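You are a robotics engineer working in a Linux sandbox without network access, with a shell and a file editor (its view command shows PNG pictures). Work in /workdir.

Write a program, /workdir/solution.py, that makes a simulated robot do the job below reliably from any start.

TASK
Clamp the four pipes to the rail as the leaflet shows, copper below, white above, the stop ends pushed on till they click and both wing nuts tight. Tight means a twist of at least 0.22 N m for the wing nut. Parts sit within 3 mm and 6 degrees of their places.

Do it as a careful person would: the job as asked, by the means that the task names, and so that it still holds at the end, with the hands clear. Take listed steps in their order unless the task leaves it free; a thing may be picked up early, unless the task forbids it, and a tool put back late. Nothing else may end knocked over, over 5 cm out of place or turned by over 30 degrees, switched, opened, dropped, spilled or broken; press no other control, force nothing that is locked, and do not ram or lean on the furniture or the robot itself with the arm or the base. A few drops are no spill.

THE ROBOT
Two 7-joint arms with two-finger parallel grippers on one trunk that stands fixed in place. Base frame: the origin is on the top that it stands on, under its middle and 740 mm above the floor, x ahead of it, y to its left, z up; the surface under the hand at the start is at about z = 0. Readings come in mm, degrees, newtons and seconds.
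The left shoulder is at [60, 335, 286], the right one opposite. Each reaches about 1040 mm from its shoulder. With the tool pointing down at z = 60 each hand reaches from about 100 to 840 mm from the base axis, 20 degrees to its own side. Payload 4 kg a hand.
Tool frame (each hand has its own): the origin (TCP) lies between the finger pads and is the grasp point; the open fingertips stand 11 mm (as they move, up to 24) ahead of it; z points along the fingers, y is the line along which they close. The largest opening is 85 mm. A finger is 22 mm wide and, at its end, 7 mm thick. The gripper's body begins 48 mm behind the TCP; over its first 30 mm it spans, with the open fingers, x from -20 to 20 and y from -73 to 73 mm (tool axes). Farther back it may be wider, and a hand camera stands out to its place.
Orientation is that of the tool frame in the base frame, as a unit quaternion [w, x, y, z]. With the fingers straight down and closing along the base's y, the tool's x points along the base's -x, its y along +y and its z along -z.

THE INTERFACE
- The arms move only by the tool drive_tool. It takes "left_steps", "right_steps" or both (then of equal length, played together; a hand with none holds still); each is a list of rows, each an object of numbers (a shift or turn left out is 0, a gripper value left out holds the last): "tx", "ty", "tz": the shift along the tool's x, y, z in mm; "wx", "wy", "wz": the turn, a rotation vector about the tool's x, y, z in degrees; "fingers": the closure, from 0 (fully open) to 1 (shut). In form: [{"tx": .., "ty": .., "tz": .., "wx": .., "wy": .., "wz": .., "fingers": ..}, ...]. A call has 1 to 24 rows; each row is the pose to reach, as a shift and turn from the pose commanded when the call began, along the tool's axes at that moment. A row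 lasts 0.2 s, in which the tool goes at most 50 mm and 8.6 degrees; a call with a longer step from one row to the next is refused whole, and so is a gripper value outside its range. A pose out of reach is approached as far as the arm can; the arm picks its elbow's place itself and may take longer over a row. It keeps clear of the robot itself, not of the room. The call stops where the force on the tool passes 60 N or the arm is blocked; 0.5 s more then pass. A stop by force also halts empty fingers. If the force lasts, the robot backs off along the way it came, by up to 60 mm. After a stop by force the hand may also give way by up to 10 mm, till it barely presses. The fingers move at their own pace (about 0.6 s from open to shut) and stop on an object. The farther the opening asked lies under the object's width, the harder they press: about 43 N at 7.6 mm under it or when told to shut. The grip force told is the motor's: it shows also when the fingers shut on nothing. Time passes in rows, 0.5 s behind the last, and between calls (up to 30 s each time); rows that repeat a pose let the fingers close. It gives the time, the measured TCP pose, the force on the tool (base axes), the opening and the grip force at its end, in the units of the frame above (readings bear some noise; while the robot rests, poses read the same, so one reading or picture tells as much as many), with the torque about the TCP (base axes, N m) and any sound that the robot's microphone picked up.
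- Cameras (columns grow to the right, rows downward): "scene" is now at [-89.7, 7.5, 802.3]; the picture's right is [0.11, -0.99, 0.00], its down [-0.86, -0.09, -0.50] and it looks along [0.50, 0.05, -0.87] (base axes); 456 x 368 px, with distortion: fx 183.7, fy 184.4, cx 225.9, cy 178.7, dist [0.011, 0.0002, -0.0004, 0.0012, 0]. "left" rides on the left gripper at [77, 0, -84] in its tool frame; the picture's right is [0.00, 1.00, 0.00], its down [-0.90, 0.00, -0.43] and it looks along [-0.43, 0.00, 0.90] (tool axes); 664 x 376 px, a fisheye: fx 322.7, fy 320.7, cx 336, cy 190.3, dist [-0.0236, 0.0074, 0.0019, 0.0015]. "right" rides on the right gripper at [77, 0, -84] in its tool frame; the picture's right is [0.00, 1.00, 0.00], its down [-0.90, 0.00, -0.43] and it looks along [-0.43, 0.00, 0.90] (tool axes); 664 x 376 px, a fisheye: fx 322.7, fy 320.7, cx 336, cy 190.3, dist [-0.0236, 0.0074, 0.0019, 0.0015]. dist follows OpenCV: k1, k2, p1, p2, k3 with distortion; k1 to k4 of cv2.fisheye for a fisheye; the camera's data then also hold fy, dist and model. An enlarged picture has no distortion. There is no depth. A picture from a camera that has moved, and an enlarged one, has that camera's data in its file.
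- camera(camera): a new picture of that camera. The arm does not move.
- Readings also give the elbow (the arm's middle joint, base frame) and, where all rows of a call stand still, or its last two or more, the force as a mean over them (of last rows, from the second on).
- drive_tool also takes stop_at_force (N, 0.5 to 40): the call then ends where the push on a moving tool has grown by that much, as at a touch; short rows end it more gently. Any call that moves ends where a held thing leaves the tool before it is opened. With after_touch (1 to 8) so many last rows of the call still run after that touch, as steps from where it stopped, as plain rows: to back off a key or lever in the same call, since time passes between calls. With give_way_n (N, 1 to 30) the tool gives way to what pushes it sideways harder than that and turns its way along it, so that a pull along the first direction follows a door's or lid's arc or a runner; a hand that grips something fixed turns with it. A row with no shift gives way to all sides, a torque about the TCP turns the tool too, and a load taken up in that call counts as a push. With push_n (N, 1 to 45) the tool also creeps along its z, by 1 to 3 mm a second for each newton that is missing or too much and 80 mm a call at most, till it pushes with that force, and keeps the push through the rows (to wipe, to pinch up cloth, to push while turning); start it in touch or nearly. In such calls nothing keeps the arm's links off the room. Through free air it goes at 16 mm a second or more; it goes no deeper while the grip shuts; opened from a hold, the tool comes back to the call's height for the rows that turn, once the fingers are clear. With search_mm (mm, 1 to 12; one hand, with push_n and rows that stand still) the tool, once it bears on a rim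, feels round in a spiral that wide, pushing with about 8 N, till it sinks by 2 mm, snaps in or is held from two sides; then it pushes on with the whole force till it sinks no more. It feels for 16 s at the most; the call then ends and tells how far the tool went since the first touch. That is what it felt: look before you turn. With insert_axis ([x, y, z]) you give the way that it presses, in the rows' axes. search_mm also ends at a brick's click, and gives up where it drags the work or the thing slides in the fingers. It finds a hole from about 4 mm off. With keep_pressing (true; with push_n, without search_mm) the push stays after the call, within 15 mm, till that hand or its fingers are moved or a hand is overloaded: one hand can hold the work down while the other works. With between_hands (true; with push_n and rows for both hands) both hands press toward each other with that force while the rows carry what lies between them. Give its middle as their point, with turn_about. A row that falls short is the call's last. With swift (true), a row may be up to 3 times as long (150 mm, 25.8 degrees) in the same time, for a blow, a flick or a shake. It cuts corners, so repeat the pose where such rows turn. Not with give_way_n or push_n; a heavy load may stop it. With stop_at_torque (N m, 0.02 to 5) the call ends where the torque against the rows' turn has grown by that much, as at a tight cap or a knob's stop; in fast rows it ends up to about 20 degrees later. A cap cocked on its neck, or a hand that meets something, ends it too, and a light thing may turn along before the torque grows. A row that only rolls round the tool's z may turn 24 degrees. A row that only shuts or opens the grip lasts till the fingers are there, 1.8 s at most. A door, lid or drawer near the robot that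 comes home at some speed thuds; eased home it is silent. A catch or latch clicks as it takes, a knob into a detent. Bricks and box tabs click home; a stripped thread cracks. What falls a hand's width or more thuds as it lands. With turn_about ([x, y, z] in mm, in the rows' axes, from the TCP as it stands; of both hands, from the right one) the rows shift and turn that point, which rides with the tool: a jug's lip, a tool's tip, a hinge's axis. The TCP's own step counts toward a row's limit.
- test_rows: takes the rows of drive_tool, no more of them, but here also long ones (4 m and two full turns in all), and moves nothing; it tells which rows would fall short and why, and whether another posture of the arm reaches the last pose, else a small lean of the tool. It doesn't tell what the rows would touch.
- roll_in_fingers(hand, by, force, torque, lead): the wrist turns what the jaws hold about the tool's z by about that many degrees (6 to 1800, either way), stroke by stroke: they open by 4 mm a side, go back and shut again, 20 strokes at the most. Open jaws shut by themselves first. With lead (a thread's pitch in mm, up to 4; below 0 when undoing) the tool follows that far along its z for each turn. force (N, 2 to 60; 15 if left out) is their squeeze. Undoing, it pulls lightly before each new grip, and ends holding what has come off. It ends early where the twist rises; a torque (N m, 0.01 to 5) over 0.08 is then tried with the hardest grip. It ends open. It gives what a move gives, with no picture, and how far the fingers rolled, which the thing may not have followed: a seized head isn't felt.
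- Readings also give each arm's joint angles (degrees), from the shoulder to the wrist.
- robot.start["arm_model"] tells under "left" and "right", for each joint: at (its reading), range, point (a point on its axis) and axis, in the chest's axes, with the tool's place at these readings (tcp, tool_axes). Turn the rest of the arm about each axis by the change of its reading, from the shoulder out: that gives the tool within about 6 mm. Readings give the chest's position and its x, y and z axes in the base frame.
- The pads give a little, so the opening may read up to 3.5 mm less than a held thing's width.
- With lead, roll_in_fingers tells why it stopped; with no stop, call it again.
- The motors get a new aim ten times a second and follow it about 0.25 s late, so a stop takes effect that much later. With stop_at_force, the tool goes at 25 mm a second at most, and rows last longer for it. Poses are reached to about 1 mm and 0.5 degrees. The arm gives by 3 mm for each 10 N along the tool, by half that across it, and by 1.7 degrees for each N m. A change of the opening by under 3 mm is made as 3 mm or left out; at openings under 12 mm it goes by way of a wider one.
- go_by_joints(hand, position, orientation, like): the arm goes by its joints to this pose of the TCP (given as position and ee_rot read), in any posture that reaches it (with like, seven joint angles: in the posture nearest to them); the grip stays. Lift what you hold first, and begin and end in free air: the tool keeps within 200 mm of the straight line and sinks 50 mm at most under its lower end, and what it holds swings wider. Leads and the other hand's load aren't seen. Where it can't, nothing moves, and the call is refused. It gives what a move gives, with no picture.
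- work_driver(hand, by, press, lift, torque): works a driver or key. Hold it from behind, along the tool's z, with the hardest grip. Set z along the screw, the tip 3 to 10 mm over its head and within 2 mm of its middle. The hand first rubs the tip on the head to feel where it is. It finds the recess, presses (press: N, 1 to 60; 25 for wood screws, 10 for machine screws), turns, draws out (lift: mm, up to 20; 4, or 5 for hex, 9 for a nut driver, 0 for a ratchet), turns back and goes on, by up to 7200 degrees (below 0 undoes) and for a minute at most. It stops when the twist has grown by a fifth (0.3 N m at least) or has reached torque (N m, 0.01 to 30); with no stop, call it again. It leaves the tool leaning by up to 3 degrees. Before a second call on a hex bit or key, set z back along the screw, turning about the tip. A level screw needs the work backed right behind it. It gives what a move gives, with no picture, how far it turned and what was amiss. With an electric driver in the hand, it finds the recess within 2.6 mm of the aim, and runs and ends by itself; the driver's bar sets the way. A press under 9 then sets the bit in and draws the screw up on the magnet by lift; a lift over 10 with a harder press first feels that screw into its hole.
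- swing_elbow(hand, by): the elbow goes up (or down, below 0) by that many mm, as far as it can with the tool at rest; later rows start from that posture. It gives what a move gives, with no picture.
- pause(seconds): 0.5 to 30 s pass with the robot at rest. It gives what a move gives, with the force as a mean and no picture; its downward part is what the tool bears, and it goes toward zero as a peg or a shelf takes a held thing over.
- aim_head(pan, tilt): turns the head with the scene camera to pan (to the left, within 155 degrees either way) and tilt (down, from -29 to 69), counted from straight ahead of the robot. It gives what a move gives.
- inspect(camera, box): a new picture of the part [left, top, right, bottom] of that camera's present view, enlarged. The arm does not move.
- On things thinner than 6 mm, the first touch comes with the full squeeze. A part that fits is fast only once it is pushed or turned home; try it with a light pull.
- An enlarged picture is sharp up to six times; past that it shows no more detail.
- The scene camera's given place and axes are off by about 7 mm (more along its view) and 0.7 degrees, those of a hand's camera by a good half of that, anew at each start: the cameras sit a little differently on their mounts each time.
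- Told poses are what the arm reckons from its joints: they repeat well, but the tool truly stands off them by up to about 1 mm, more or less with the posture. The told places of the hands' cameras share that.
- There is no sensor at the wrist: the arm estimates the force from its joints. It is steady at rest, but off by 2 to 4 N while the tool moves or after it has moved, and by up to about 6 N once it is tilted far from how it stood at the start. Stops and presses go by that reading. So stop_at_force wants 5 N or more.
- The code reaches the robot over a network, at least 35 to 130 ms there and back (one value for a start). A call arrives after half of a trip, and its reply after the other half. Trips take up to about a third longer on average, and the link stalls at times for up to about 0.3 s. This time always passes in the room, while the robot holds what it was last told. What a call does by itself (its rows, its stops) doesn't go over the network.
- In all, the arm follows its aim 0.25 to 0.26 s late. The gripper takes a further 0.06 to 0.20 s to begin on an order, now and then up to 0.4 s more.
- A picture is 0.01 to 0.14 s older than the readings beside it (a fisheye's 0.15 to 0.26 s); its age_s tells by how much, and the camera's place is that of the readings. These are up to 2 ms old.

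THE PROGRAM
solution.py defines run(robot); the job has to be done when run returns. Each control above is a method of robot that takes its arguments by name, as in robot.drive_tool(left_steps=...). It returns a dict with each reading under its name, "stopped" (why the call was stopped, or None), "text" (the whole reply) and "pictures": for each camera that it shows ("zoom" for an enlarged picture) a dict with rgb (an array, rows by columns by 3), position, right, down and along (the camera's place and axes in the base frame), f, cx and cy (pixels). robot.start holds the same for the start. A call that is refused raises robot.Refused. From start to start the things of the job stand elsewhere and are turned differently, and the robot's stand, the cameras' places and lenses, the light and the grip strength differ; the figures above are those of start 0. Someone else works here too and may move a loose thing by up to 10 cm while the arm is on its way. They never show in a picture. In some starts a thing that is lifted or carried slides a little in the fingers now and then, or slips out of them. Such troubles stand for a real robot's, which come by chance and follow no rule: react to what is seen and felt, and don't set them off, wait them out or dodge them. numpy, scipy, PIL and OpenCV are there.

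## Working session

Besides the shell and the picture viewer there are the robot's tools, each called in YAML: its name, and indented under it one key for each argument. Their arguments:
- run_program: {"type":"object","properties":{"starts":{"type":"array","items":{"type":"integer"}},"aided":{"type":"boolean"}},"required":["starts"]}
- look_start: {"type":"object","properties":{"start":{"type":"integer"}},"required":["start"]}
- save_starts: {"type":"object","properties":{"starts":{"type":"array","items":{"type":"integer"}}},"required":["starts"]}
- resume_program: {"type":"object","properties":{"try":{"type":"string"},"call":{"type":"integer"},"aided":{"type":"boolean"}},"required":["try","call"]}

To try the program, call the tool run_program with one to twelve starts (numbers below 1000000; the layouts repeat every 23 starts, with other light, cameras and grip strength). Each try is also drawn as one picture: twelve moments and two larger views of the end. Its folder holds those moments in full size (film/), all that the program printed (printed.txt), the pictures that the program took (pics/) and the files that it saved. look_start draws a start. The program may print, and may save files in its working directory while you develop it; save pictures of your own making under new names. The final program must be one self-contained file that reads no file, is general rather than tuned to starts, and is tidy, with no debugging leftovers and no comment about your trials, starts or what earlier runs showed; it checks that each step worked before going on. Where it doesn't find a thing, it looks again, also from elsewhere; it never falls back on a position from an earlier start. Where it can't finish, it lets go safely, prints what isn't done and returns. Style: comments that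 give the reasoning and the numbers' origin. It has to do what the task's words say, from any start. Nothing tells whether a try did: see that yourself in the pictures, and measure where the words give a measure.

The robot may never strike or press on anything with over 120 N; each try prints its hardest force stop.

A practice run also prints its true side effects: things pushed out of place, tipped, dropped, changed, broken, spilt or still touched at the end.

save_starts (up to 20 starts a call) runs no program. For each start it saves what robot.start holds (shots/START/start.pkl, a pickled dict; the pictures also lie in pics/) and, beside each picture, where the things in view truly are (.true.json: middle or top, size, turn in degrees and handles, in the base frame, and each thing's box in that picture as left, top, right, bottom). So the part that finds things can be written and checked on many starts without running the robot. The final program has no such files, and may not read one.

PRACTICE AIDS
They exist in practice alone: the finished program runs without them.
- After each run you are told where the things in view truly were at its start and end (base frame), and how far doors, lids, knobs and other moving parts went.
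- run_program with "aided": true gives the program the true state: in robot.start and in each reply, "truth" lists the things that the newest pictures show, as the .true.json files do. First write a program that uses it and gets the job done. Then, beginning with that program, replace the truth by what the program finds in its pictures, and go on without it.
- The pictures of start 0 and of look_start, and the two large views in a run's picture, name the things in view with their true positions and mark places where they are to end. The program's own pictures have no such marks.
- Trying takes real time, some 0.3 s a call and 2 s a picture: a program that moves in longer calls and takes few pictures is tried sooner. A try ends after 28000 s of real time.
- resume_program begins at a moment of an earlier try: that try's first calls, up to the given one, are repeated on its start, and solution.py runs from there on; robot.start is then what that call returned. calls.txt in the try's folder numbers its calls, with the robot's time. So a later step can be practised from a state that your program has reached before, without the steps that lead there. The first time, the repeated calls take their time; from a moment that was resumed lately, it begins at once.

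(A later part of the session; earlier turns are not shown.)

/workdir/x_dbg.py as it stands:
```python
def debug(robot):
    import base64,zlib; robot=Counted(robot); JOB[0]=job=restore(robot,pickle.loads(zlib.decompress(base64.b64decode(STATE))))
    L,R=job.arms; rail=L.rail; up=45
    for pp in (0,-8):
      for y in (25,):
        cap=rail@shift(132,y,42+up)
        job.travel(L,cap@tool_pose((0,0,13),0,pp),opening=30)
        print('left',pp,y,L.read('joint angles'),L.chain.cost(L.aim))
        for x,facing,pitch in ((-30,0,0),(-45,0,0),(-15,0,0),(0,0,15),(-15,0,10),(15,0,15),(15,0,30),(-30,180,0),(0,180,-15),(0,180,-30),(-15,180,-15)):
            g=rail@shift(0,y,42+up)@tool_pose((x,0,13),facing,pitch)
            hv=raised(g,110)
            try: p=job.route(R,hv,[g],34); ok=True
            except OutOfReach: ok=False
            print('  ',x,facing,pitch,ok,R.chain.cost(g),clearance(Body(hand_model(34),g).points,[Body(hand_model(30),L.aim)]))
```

```bash
cd /workdir; wc -l src/*.py x_*.py; cat build.sh rs.py dbg.sh
```

```text
   104 src/a_head.py
   275 src/b_models.py
   172 src/c_vision.py
   166 src/d_maps.py
   304 src/e_arms.py
   106 src/f_table.py
   149 src/g_plans.py
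   151 src/h_job.py
   431 src/i_steps.py
    14 x_dbg.py
    65 x_log.py
    65 x_res.py
    21 x_survey.py
  2023 total
#!/bin/sh
# build.sh [extra file appended]
cd /workdir; cat src/*.py $1 > solution.py; python -m py_compile solution.py && wc -l solution.py
# rs.py run step : build a solution that resumes from the saved state; prints the call number
import sys,pickle,base64,zlib,subprocess
raw=open(f'/workdir/runs/{sys.argv[1]}/state_{int(sys.argv[2]):02d}.pkl','rb').read()
s=open('/workdir/x_log.py').read().replace('STATE=None','STATE='+repr(base64.b64encode(zlib.compress(raw)).decode()))
open('/workdir/x_res.py','w').write(s); subprocess.run(['/workdir/build.sh','x_res.py']); print('call',pickle.loads(raw)['call'])
#!/bin/sh
# dbg.sh run step : resume state + debug() from x_dbg.py
cd /workdir; python rs.py $1 $2; cat x_dbg.py >> solution.py
```

```bash
cd /workdir; cat src/a_head.py src/b_models.py
```

```text
"""Clamp four pipes to the rail, in the ten steps of the leaflet.

Each hand camera is first calibrated on the rail. Loose parts are found by colour and
outline, and measured by fitting the edges of their models to enlarged pictures. A part
that lies the wrong way up is turned in quarter turns on the table before it is fitted.
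Every step is checked by touch, sound or sight, and tried again if it went wrong.

Units are mm, degrees and newtons. A pose is a 4 x 4 matrix in the base frame.
"""
import contextlib
import copy
import functools
import itertools
from collections import namedtuple

import cv2
import numpy as np
from scipy.optimize import least_squares
from scipy.spatial.transform import Rotation


class Setback(Exception):
    """A step went wrong in a way that another try may mend."""


class OutOfReach(Setback):
    """An arm has no way to a pose; it hasn't moved."""


# ---------------------------------------------------------------------------- geometry

X, Y, Z = np.eye(3)


def pose(position=(0, 0, 0), turn=(0, 0, 0)):
    """A pose from a position and either a rotation vector or a rotation matrix."""
    result = np.eye(4)
    result[:3, 3] = position
    result[:3, :3] = turn if np.ndim(turn) == 2 else Rotation.from_rotvec(turn, degrees=True).as_matrix()
    return result


def shift(x=0.0, y=0.0, z=0.0):
    return pose((x, y, z))


def spin(axis, angle):
    return pose(turn=axis * float(angle))


def inverse(frame):
    return pose(-frame[:3, :3].T @ frame[:3, 3], frame[:3, :3].T)


def apply(frame, points):
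    return np.asarray(points, float) @ frame[:3, :3].T + frame[:3, 3]


def twist(frame):
    """The six numbers of a pose: its shift and its rotation vector."""
    return np.r_[frame[:3, 3], Rotation.from_matrix(frame[:3, :3]).as_rotvec(degrees=True)]


def untwist(numbers):
    return pose(numbers[:3], numbers[3:])


def blend(start, end, share):
    """The pose that lies the given share of the way from one pose to another."""
    return start @ untwist(share * twist(inverse(start) @ end))


def level(frame):
    """The pose with the same origin and heading whose z points straight up."""
    return pose(frame[:3, 3], Z * (heading(frame[:3, 0]) if abs(frame[2, 0]) < 0.7 else heading(frame[:3, 1])))


def gap(first, second):
    """The distance and the angle between two poses."""
    numbers = twist(inverse(first) @ second)
    return np.linalg.norm(numbers[:3]), np.linalg.norm(numbers[3:])


def heading(vector):
    return np.degrees(np.arctan2(vector[1], vector[0]))


def wrap(angle, period=360):
    return (angle + period / 2) % period - period / 2


def unit(vectors):
    return vectors / np.maximum(np.linalg.norm(vectors, axis=-1, keepdims=True), 1e-9)


def grid(*axes):
    """Every combination of the values given for each axis, one a row."""
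    return np.stack(np.meshgrid(*axes, indexing="ij"), -1).reshape(-1, len(axes)).astype(float)


def span(limit, step):
    return np.arange(-limit, limit + step / 2, step)


# ------------------------------------------------------------------------------ models

def line_samples(start, end, spacing):
    """Points and tangents along an edge; its very ends belong to two edges and are left out."""
    count = max(1, round(np.linalg.norm(end - start) / spacing))
    shares = (np.arange(count)[:, None] + 0.5) / count
    return np.c_[start + shares * (end - start), np.tile(unit(end - start), (count, 1))]


def circle_samples(radius, height, spacing):
    angles = np.linspace(0, 2 * np.pi, max(12, round(2 * np.pi * radius / spacing)), endpoint=False)
    cos, sin = np.cos(angles), np.sin(angles)
    return np.c_[radius * cos, radius * sin, 0 * cos + height, -sin, cos, 0 * cos]


def moved_samples(frame, samples):
    return np.c_[apply(frame, samples[:, :3]), samples[:, 3:] @ frame[:3, :3].T]


class Solid:
    """A body that lies between the corners `low` and `high` of its own frame."""

    def __init__(self, low, high, frame):
        self.low, self.high, self.frame = np.array(low, float), np.array(high, float), frame

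    def overshoot(self, points):
        return np.maximum(self.low - points, points - self.high)

    def distance(self, points):
        """How far the points lie outside the bounds; negative inside."""
        overshoot = self.overshoot(points)
        return np.linalg.norm(np.maximum(overshoot, 0), axis=1) + np.minimum(overshoot.max(1), 0)

    def skin(self, spacing):
        points = grid(*[np.linspace(a, b, int((b - a) / spacing) + 2) for a, b in zip(self.low, self.high)])
        return points[((points == self.low) | (points == self.high)).any(1)]


class Prism(Solid):
    """An outline in the xy plane of a frame, drawn out along z."""

    def __init__(self, outline, bottom, top, frame=np.eye(4)):
        self.outline = np.array(outline, float)
        super().__init__([*self.outline.min(0), bottom], [*self.outline.max(0), top], frame)

    def loops(self):
        return [np.c_[self.outline, np.full(len(self.outline), z)] for z in (self.low[2], self.high[2])]

    def contains(self, points):
        """Even-odd rule: a ray along x from an inner point crosses the outline an odd number of times."""
        x, y = points[..., 0], points[..., 1]
        inside = np.zeros(x.shape, bool)
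        for (x0, y0), (x1, y1) in zip(self.outline, np.roll(self.outline, 1, 0)):
            if y0 != y1:
                inside ^= ((y0 > y) != (y1 > y)) & (x < x0 + (y - y0) * (x1 - x0) / (y1 - y0))
        return inside

    def edges(self, eye, spacing):
        return self.creases(spacing)

    @functools.lru_cache(None)
    def creases(self, spacing):
        bottom, top = self.loops()
        sides = unit(np.roll(self.outline, -1, 0) - self.outline)
        sharp = (sides * np.roll(sides, 1, 0)).sum(1) < np.cos(np.radians(30))
        lines = [pair for loop in (bottom, top) for pair in zip(loop, np.roll(loop, -1, 0))]
        lines += zip(bottom[sharp], top[sharp])
        return np.vstack([line_samples(start, end, spacing) for start, end in lines])


class Lathe(Solid):
    """A round body about the z axis of a frame, from pairs of height and radius."""

    def __init__(self, profile, frame=np.eye(4)):
        self.profile = np.array(profile, float)
        self.radius = self.profile[:, 1].max()
        super().__init__([-self.radius, -self.radius, profile[0][0]], [self.radius, self.radius, profile[-1][0]], frame)

    def overshoot(self, points):
        return np.c_[np.hypot(points[:, 0], points[:, 1]) - self.radius, super().overshoot(points)[:, 2]]

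    def skin(self, spacing):
        points = super().skin(spacing)
        points[:, :2] /= np.maximum(np.hypot(points[:, :1], points[:, 1:2]) / self.radius, 1)
        return points

    def loops(self):
        return [circle_samples(radius, height, radius / 3)[:, :3] for height, radius in self.profile]

    def contains(self, points):
        return np.hypot(points[..., 0], points[..., 1]) < np.interp(points[..., 2], *self.profile.T) - 0.2

    def edges(self, eye, spacing):
        """The circles of the profile, and the lines where the view grazes its straight stretches."""
        found = [circle_samples(radius, height, spacing) for height, radius in self.profile]
        distance = np.hypot(eye[0], eye[1])
        for (z0, r0), (z1, r1) in zip(self.profile, self.profile[1:]):
            if r0 == r1 and distance > r0:
                for side in (-1, 1):
                    angle = np.arctan2(eye[1], eye[0]) + side * np.arccos(r0 / distance)
                    foot = r0 * np.array([np.cos(angle), np.sin(angle), 0])
                    found.append(line_samples(foot + z0 * Z, foot + z1 * Z, spacing))
        return np.vstack(found)


def rectangle(x0, x1, y0, y1):
    return [(x0, y0), (x1, y0), (x1, y1), (x0, y1)]


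def block(x0, x1, y0, y1, z0, z1, frame=np.eye(4)):
    return Prism(rectangle(x0, x1, y0, y1), z0, z1, frame)


def post(radius, bottom, top, frame=np.eye(4)):
    return Lathe([(bottom, radius), (top, radius)], frame)


class Model:
    """Solids, and marks on them (holes, printed lines) as points with tangents."""

    def __init__(self, solids, marks=(), spacing=2.0):
        self.solids, self.marks, self.spacing = solids, list(marks), spacing
        self.corners = [apply(solid.frame, np.vstack(solid.loops())) for solid in solids]
        self.points = np.vstack(self.corners)
        self.radius = np.linalg.norm(self.points, axis=1).max()

    def skins(self):
        """Points on each solid's surface, closer together on small solids, which get into tight places."""
        return [apply(solid.frame, solid.skin(max(5, np.median(solid.high - solid.low) / 7))) for solid in self.solids]

    def core(self):
        """Some 80 points spread through the solids."""
        points = np.random.default_rng(0).uniform(self.points.min(0), self.points.max(0), (4000, 3))
        inside = np.zeros(len(points), bool)
        for solid in self.solids:
            local = apply(inverse(solid.frame), points)
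            inside |= (solid.distance(local) < 0) & solid.contains(local)
        return points[inside][:80]

    def edges(self, eye):
        return np.vstack(self.marks + [
            moved_samples(solid.frame, solid.edges(apply(inverse(solid.frame), eye), self.spacing))
            for solid in self.solids])

    def hides(self, points, eye):
        """Which points the solids hide from the eye: each ray is probed where it crosses a solid's bounds."""
        hidden = np.zeros(len(points), bool)
        for solid in self.solids:
            back = inverse(solid.frame)
            origins = apply(back, points)
            rays = apply(back, eye) - origins
            rays[np.abs(rays) < 1e-9] = 1e-9
            # The bounds are drawn in a little, so that a solid doesn't hide its own edges.
            bounds = np.stack([solid.low + 0.15 - origins, solid.high - 0.15 - origins]) / rays
            enter = np.maximum(bounds.min(0).max(1), 0.6 / np.linalg.norm(rays, axis=1))
            leave = np.minimum(bounds.max(0).min(1), 1)
            hit = np.flatnonzero((enter < leave) & ~hidden)
            if len(hit):
                shares = enter[hit, None] + (leave - enter)[hit, None] * np.linspace(0.02, 0.98, 16)
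                hidden[hit] = solid.contains(origins[hit, None] + shares[..., None] * rays[hit, None]).any(1)
        return hidden


class Body(namedtuple("Body", "model pose")):
    """A model in its place."""

    @property
    def points(self):
        return apply(self.pose, np.vstack(self.model.skins))


AMPLE = 30.0    # a clearance beyond this is not told apart from it


def clearance(points, bodies):
    """The least distance from the points to the bodies."""
    least = AMPLE
    for model, place in bodies:
        near = points[np.linalg.norm(points - place[:3, 3], axis=1) < model.radius + AMPLE]
        if len(near):
            least = min(least, *[solid.distance(apply(inverse(place @ solid.frame), near)).min()
                                 for solid in model.solids])
    return least


# ------------------------------------------------------------------------------- parts

# Sizes were measured in calibrated close-ups. A part's frame lies in its middle, with x along its
# length and z up. The rail's frame has x along its arrow and lies on the table under the plate's
# middle; the leaflet's view from above centres the pipes on it.
STUD_X, STUD_TOP, CHANNEL_Z = 85.0, 118.0, 22.0
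PIPE_Y, PIPE_RADIUS, PIPE_END = 25.0, 11.0, 140.0
UPRIGHT = spin(X, 90)       # for an outline that is drawn in x and z
ALONG_X = spin(Y, 90)       # for a round body about x
LABEL = np.array([(x, y, 6.0) for x, y in rectangle(5, 55, -67, -37)])
WING = np.array([(8, -10), (12, -9), (21, 0.3), (21, 9), (15, 11), (8.5, 0)])


def grooved_side(height):
    """One long side of a clamp's outline, with a half-round groove for each pipe."""
    angles = np.radians(np.linspace(0, 180, 9))
    grooves = [(x + PIPE_RADIUS * np.cos(a), height - PIPE_RADIUS * np.sin(a))
               for x in (PIPE_Y, -PIPE_Y) for a in angles]
    return np.array([(47, height)] + grooves + [(-47, height)])


def plate_model(outline):
    """A clamp or a cover: 30 mm wide, with a hole for the stud."""
    prism = Prism(outline, -15, 15, UPRIGHT)
    return Model([prism], [circle_samples(4.6, z, 1.2) for z in (prism.low[1], prism.high[1])])


def rail_model():
    lip = np.array([(19, 6), (19, 26.3), (17.3, 26.3), (15.8, CHANNEL_Z)])
    solids = [block(-125, 125, -70, 70, 0, 6)]
    for x in (-STUD_X, STUD_X):
        solids.append(Prism(np.r_[lip, lip[::-1] * (-1, 1)], -60, 60, shift(x) @ UPRIGHT))
        solids.append(Lathe([(CHANNEL_Z, 4), (STUD_TOP - 1, 4), (STUD_TOP, 3.1)], shift(x)))
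    return Model(solids, [line_samples(a, b, 1.5) for a, b in zip(LABEL, np.roll(LABEL, 1, 0))], 3.0)


class Kind:
    """What is known of one sort of thing.

    rests: the ways in which it can lie, as pairs of a turn and the height of what it lies on.
    twins: the turns that leave it looking the same.
    widths: its width along each of its axes on which the fingers may close.
    dip: how far below its middle the fingertips reach when it is gripped to be fitted.
    offsets: where along it it may be gripped for that.
    yellow: the corners of a yellow patch, which tells its ends apart.
    """

    def __init__(self, name, colour, model, rests, twins=(), widths=None, dip=0, offsets=(0,),
                 yellow=None, is_round=False):
        self.name, self.model, self.twins = name, model, [np.eye(4), *twins]
        self.colours = (colour,) if yellow is None else (colour, "yellow")
        self.rests = [shift(z=floor - apply(turn, model.points)[:, 2].min()) @ turn for turn, floor in rests]
        self.widths, self.dip, self.offsets, self.yellow, self.is_round = widths, dip, offsets, yellow, is_round


FLAT, ON_SIDE, ON_END = np.eye(4), spin(X, 90), spin(Y, 90)
OVER, ABOUT = spin(X, 180), spin(Z, 180)
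RACK_TOP = 14.0     # the wooden rack under the pipes and the batten under the covers
# A pipe's long sides tell little of its height or of where it ends, so its rings get the more points.
PIPE_MODEL = Model([Lathe([(-PIPE_END, 12.6), (-126, 12.6), (-124, 13.3), (-110.5, 13.3)], ALONG_X),
                    post(PIPE_RADIUS, -110.5, PIPE_END, ALONG_X)],
                   [moved_samples(ALONG_X, circle_samples(radius, x, 1.0))
                    for x, radius in ((-PIPE_END, 12.6), (-110.5, 13.3), (118, PIPE_RADIUS), (PIPE_END, PIPE_RADIUS))], 5.0)

RAIL = Kind("rail", "grey", rail_model(), [(FLAT, 0)], yellow=LABEL)
GREEN = Kind("green clamp half", "green", plate_model(np.r_[grooved_side(10), [(-47, -10), (47, -10)]]),
             [(FLAT, 0), (OVER, 0), (ON_SIDE, 0), (ON_END, 0)], [ABOUT], {1: 30, 2: 20}, 3, (0, -33, 33))
BLACK = Kind("black clamp", "dark", plate_model(np.r_[grooved_side(22), -grooved_side(22)]),
             [(FLAT, 0), (ON_SIDE, 0), (ON_END, 0)], [ABOUT, OVER, ABOUT @ OVER], {1: 30, 2: 44}, 0,
             (0, -33, 33))
COVER = Kind("cover", "light", plate_model(rectangle(-45, 45, -2, 2)),
             [(FLAT, RACK_TOP), (FLAT, 0)], [ABOUT, OVER, ABOUT @ OVER], {1: 30}, 1.5)
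COPPER, WHITE = (
    Kind(name, colour, PIPE_MODEL, [(FLAT, RACK_TOP - 2.3), (spin(Y, 0.55), 0)], [], {1: 22}, 11, (0, 15, -15, 30, -30),
         yellow=PIPE_MODEL.corners[0], is_round=True)
    for name, colour in (("copper pipe", "copper"), ("white pipe", "light")))
# A stop end's marks are its mouth, the two edges of its blue ring and a groove near its closed end.
STOP_END = Kind("stop end", "grey",
                Model([Lathe([(-14, 15), (11, 15), (14, 12)], ALONG_X)],
                      [moved_samples(ALONG_X, circle_samples(radius, x, 1.5))
                       for x, radius in ((-14, 11.4), (-12.5, 15), (-10, 15), (8, 15))], 1.5),
                [(spin(Y, -90), 0), (FLAT, 0), (ON_END, 0)], [OVER], {1: 30}, 11, is_round=True)
NUT = Kind("wing nut", "grey",
           Model([post(9, -11, 0)] + [Prism(WING * (side, 1), -2.5, 2.5, UPRIGHT) for side in (-1, 1)],
                 [circle_samples(4, z, 1.2) for z in (-11, 0)], 1.2),
           [(ON_SIDE, 0), (FLAT, 0), (OVER, 0)], [ABOUT], {0: 42, 1: 18}, 8)
```

```bash
cd /workdir; cat src/c_vision.py
```

```text
# ------------------------------------------------------------------------------ vision

class Picture:
    """A picture with its camera's pose (x right, y down, z along the view) and lens."""

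    def __init__(self, data, correction=np.eye(4)):
        self.rgb = data["rgb"]
        axes = np.c_[data["right"], data["down"], data["along"]]
        self.told = pose(data["position"], Rotation.from_matrix(axes).as_matrix())
        self.frame = self.told @ correction
        self.focal = np.array([data["f"], data.get("fy", data["f"])])
        self.centre = np.array([data["cx"], data["cy"]]) - 0.5     # told from the corner, not the middle, of a pixel
        self.fisheye = data["dist"] if data.get("model") == "fisheye" else None
        self.blurs = {}

    def corrected(self, correction):
        picture = copy.copy(self)
        picture.frame = self.told @ correction
        return picture

    @property
    def eye(self):
        return self.frame[:3, 3]

    def project(self, points, frame=None):
        local = apply(inverse(self.frame if frame is None else frame), points)
        if self.fisheye is None:
            return local[..., :2] / np.maximum(local[..., 2:], 1) * self.focal + self.centre
        radius = np.maximum(np.linalg.norm(local[..., :2], axis=-1, keepdims=True), 1e-9)
        angle = np.arctan2(radius, local[..., 2:])
        bent = angle * (1 + sum(k * angle ** (2 * i + 2) for i, k in enumerate(self.fisheye)))
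        return local[..., :2] / radius * bent * self.focal + self.centre

    def shows(self, pixels, margin=3):
        return ((pixels > margin) & (pixels < np.array(self.rgb.shape[1::-1]) - 1 - margin)).all(-1)

    def pixels_per_mm(self, point):
        return self.focal[0] / np.linalg.norm(point - self.eye)

    def blurred(self, blur):
        if blur not in self.blurs:
            self.blurs[blur] = cv2.GaussianBlur(self.rgb.astype(np.float32), (0, 0), blur)
        return self.blurs[blur]


def tones(colours):
    """Log brightness and two log colour ratios. Logs make edges in the dark count, and the
    ratios weigh double because shadows and highlights hardly change them."""
    return np.log(colours + 20) @ np.float32([[1 / 3, 2, 0], [1 / 3, -2, 2], [1 / 3, 0, -2]])


def sample(image, pixels):
    pixels = pixels.astype(np.float32)
    return cv2.remap(image, pixels[..., 0], pixels[..., 1], cv2.INTER_LINEAR, borderMode=cv2.BORDER_REPLICATE)


def visible_edges(picture, model, frame, screens):
    """The model's edge points that the picture should show, with the edges' normals in it.
    Screens are pairs of a model and its pose that may stand in front."""
    samples = model.edges(apply(inverse(frame), picture.eye))
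    points = apply(frame, samples[:, :3])
    pixels = picture.project(points)
    along = picture.project(apply(frame, samples[:, :3] + 0.1 * samples[:, 3:])) - pixels
    # An edge that points at the camera has no direction in the picture.
    keep = picture.shows(pixels) & (np.linalg.norm(along, axis=1) > 0.03 * picture.pixels_per_mm(frame[:3, 3]))
    for other, place in [(model, frame)] + list(screens):
        back = inverse(place)
        keep[keep] = ~other.hides(apply(back, points[keep]), apply(back, picture.eye))
    return samples[keep, :3], unit(along[keep] @ [[0, 1], [-1, 0]])


EDGE_CONTRAST = 0.06    # tone step per pixel of a clear edge; the wood's grain stays under a third of it


def edge_offsets(picture, pixels, normals, reach):
    """For each point, the distance along its normal to the most likely edge, and that edge's clearness."""
    steps = np.arange(-np.ceil(reach) - 2, np.ceil(reach) + 3)
    lines = pixels[:, None] + steps[:, None] * normals[:, None]
    sideways = normals[:, None] @ [[0, -1], [1, 0]]
    profiles = sum(sample(picture.blurred(0.8), lines + k * sideways) for k in (-1.5, 0, 1.5)) / 3
    slope, rise = (np.linalg.norm(values[:, 2:] - values[:, :-2], axis=2) / 2 for values in (tones(profiles), profiles))
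    before, here, after = slope[:, :-2], slope[:, 1:-1], slope[:, 2:]
    merit = np.sqrt(here) * ((here >= before) & (here > after)) * np.exp(-(steps[2:-2] / reach) ** 2)
    rows, best = np.arange(len(pixels)), merit.argmax(1)
    clearness = np.clip(1.5 * here[rows, best] / EDGE_CONTRAST - 0.5, 0, 1) * (merit[rows, best] > 0)
    # Logs draw a blurred edge toward its dark side, so its exact place is the peak of the plain slope.
    before, here, after = (np.log(rise[rows, best + k] + 0.1) for k in range(3))
    fraction = (before - after) / np.minimum(2 * (before + after - 2 * here), -0.1)
    return steps[2:-2][best] + np.clip(fraction, -1.5, 1.5), clearness * picture.shows(pixels)


FIXED = 0.001           # the slack of what may not change


class Fit:
    """A model's pose, fitted to the edges in a picture.

    The pose may differ from the guess by a shift and turn in the axes of `about`; `slack` gives
    the spread expected of each of these six numbers. If `trials` lists such differences, the fit
    begins at the best of them. `support` is the share of the visible edges that were found;
    `merit` also counts how many they are, so as to choose among ways in which a thing may lie.
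    """

    def __init__(self, picture, model, guess, about, slack, screens=(), trials=None):
        self.picture, self.about, self.local = picture, about, inverse(about) @ guess
        self.change, self.pose, self.support, self.merit = np.zeros(6), guess, 0.0, -np.inf
        self.points, self.normals = visible_edges(picture, model, guess, screens)
        self.scale = picture.pixels_per_mm(guess[:3, 3])
        if trials is not None and len(self.points) >= 12:
            self.change = self.best_trial(trials, np.array(slack, float))
        for reach in (2.5, 1.5, 0.8):
            self.points, self.normals = visible_edges(picture, model, self.placed(self.change), screens)
            if len(self.points) < 12:
                return
            for _ in range(3):
                self.improve(max(reach * self.scale, 2.0), np.array(slack, float))
        self.pose = self.placed(self.change)
        pixels = self.pixels(self.change)
        tolerance = max(0.5 * self.scale, 1.2)
        offsets, clearness = edge_offsets(picture, pixels, self.normals, 1.5 * tolerance)
        self.found = pixels + offsets[:, None] * self.normals
        self.weights = clearness * (np.abs(offsets) < tolerance)
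        self.support, self.merit = self.weights.mean(), (self.weights - 0.6).sum()

    def placed(self, change):
        return self.about @ untwist(change) @ self.local

    def pixels(self, change):
        return self.picture.project(apply(self.placed(change), self.points))

    def best_trial(self, trials, slack):
        """The trial whose edges lie on the most contrast, seen blurred by about the trials' spacing."""
        blur = max(round(0.7 * self.scale), 1)
        image = self.picture.blurred(blur)
        stride = max(1, len(self.points) // 200)
        points, normals = apply(self.local, self.points[::stride]), self.normals[::stride]
        turns = Rotation.from_rotvec(trials[:, 3:], degrees=True).as_matrix()
        pixels = self.picture.project(apply(self.about, points @ turns.transpose(0, 2, 1) + trials[:, None, :3]))
        steps = tones(sample(image, pixels + blur * normals)) - tones(sample(image, pixels - blur * normals))
        contrast = np.tanh(np.linalg.norm(steps, axis=2) / (5 * EDGE_CONTRAST)) * self.picture.shows(pixels)
        return trials[np.argmax(contrast.mean(1) - 0.003 * ((trials / slack) ** 2).sum(1))]

    def improve(self, reach, slack):
        """One robust Gauss-Newton step toward the edges found within reach."""
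        pixels = self.pixels(self.change)
        offsets, clearness = edge_offsets(self.picture, pixels, self.normals, reach)
        slopes = np.stack([((self.pixels(self.change + 0.01 * row) - pixels) * self.normals).sum(1) / 0.01
                           for row in np.eye(6)], 1)
        weights = clearness / (1 + (offsets / (0.35 * reach)) ** 2) / (0.5 * self.scale) ** 2
        normal = slopes.T @ (weights[:, None] * slopes) + np.diag(slack ** -2)
        self.change = self.change + np.linalg.solve(normal, slopes.T @ (weights * offsets) - self.change / slack ** 2)


def calibrate(fits, rail):
    """A hand camera's offset from its told pose, and the rail's pose as this arm reckons it,
    from free fits of the rail in pictures taken from several sides."""
    def unpack(numbers):
        return untwist(numbers[:6]), pose(rail[:3, 3] * (1, 1, 0) + numbers[6:9], Z * (heading(rail[:3, 0]) + numbers[9]))

    def misfit(numbers):
        correction, place = unpack(numbers)
        # The spreads are those given for the camera's mount and for the arm's reckoning.
        parts = [numbers[:3] / 4, numbers[3:6] / 0.5, numbers[8:9] / 0.3, numbers[10:] / 0.25]
        for fit, error in zip(fits, numbers[10:].reshape(-1, 3)):
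            camera = shift(*error) @ fit.picture.told @ correction
            pixels = fit.picture.project(apply(place, fit.points), camera)
            parts.append(((pixels - fit.found) * fit.normals).sum(1) * fit.weights / 1.5)
        return np.concatenate(parts)

    return unpack(least_squares(misfit, np.zeros(10 + 3 * len(fits))).x)
```

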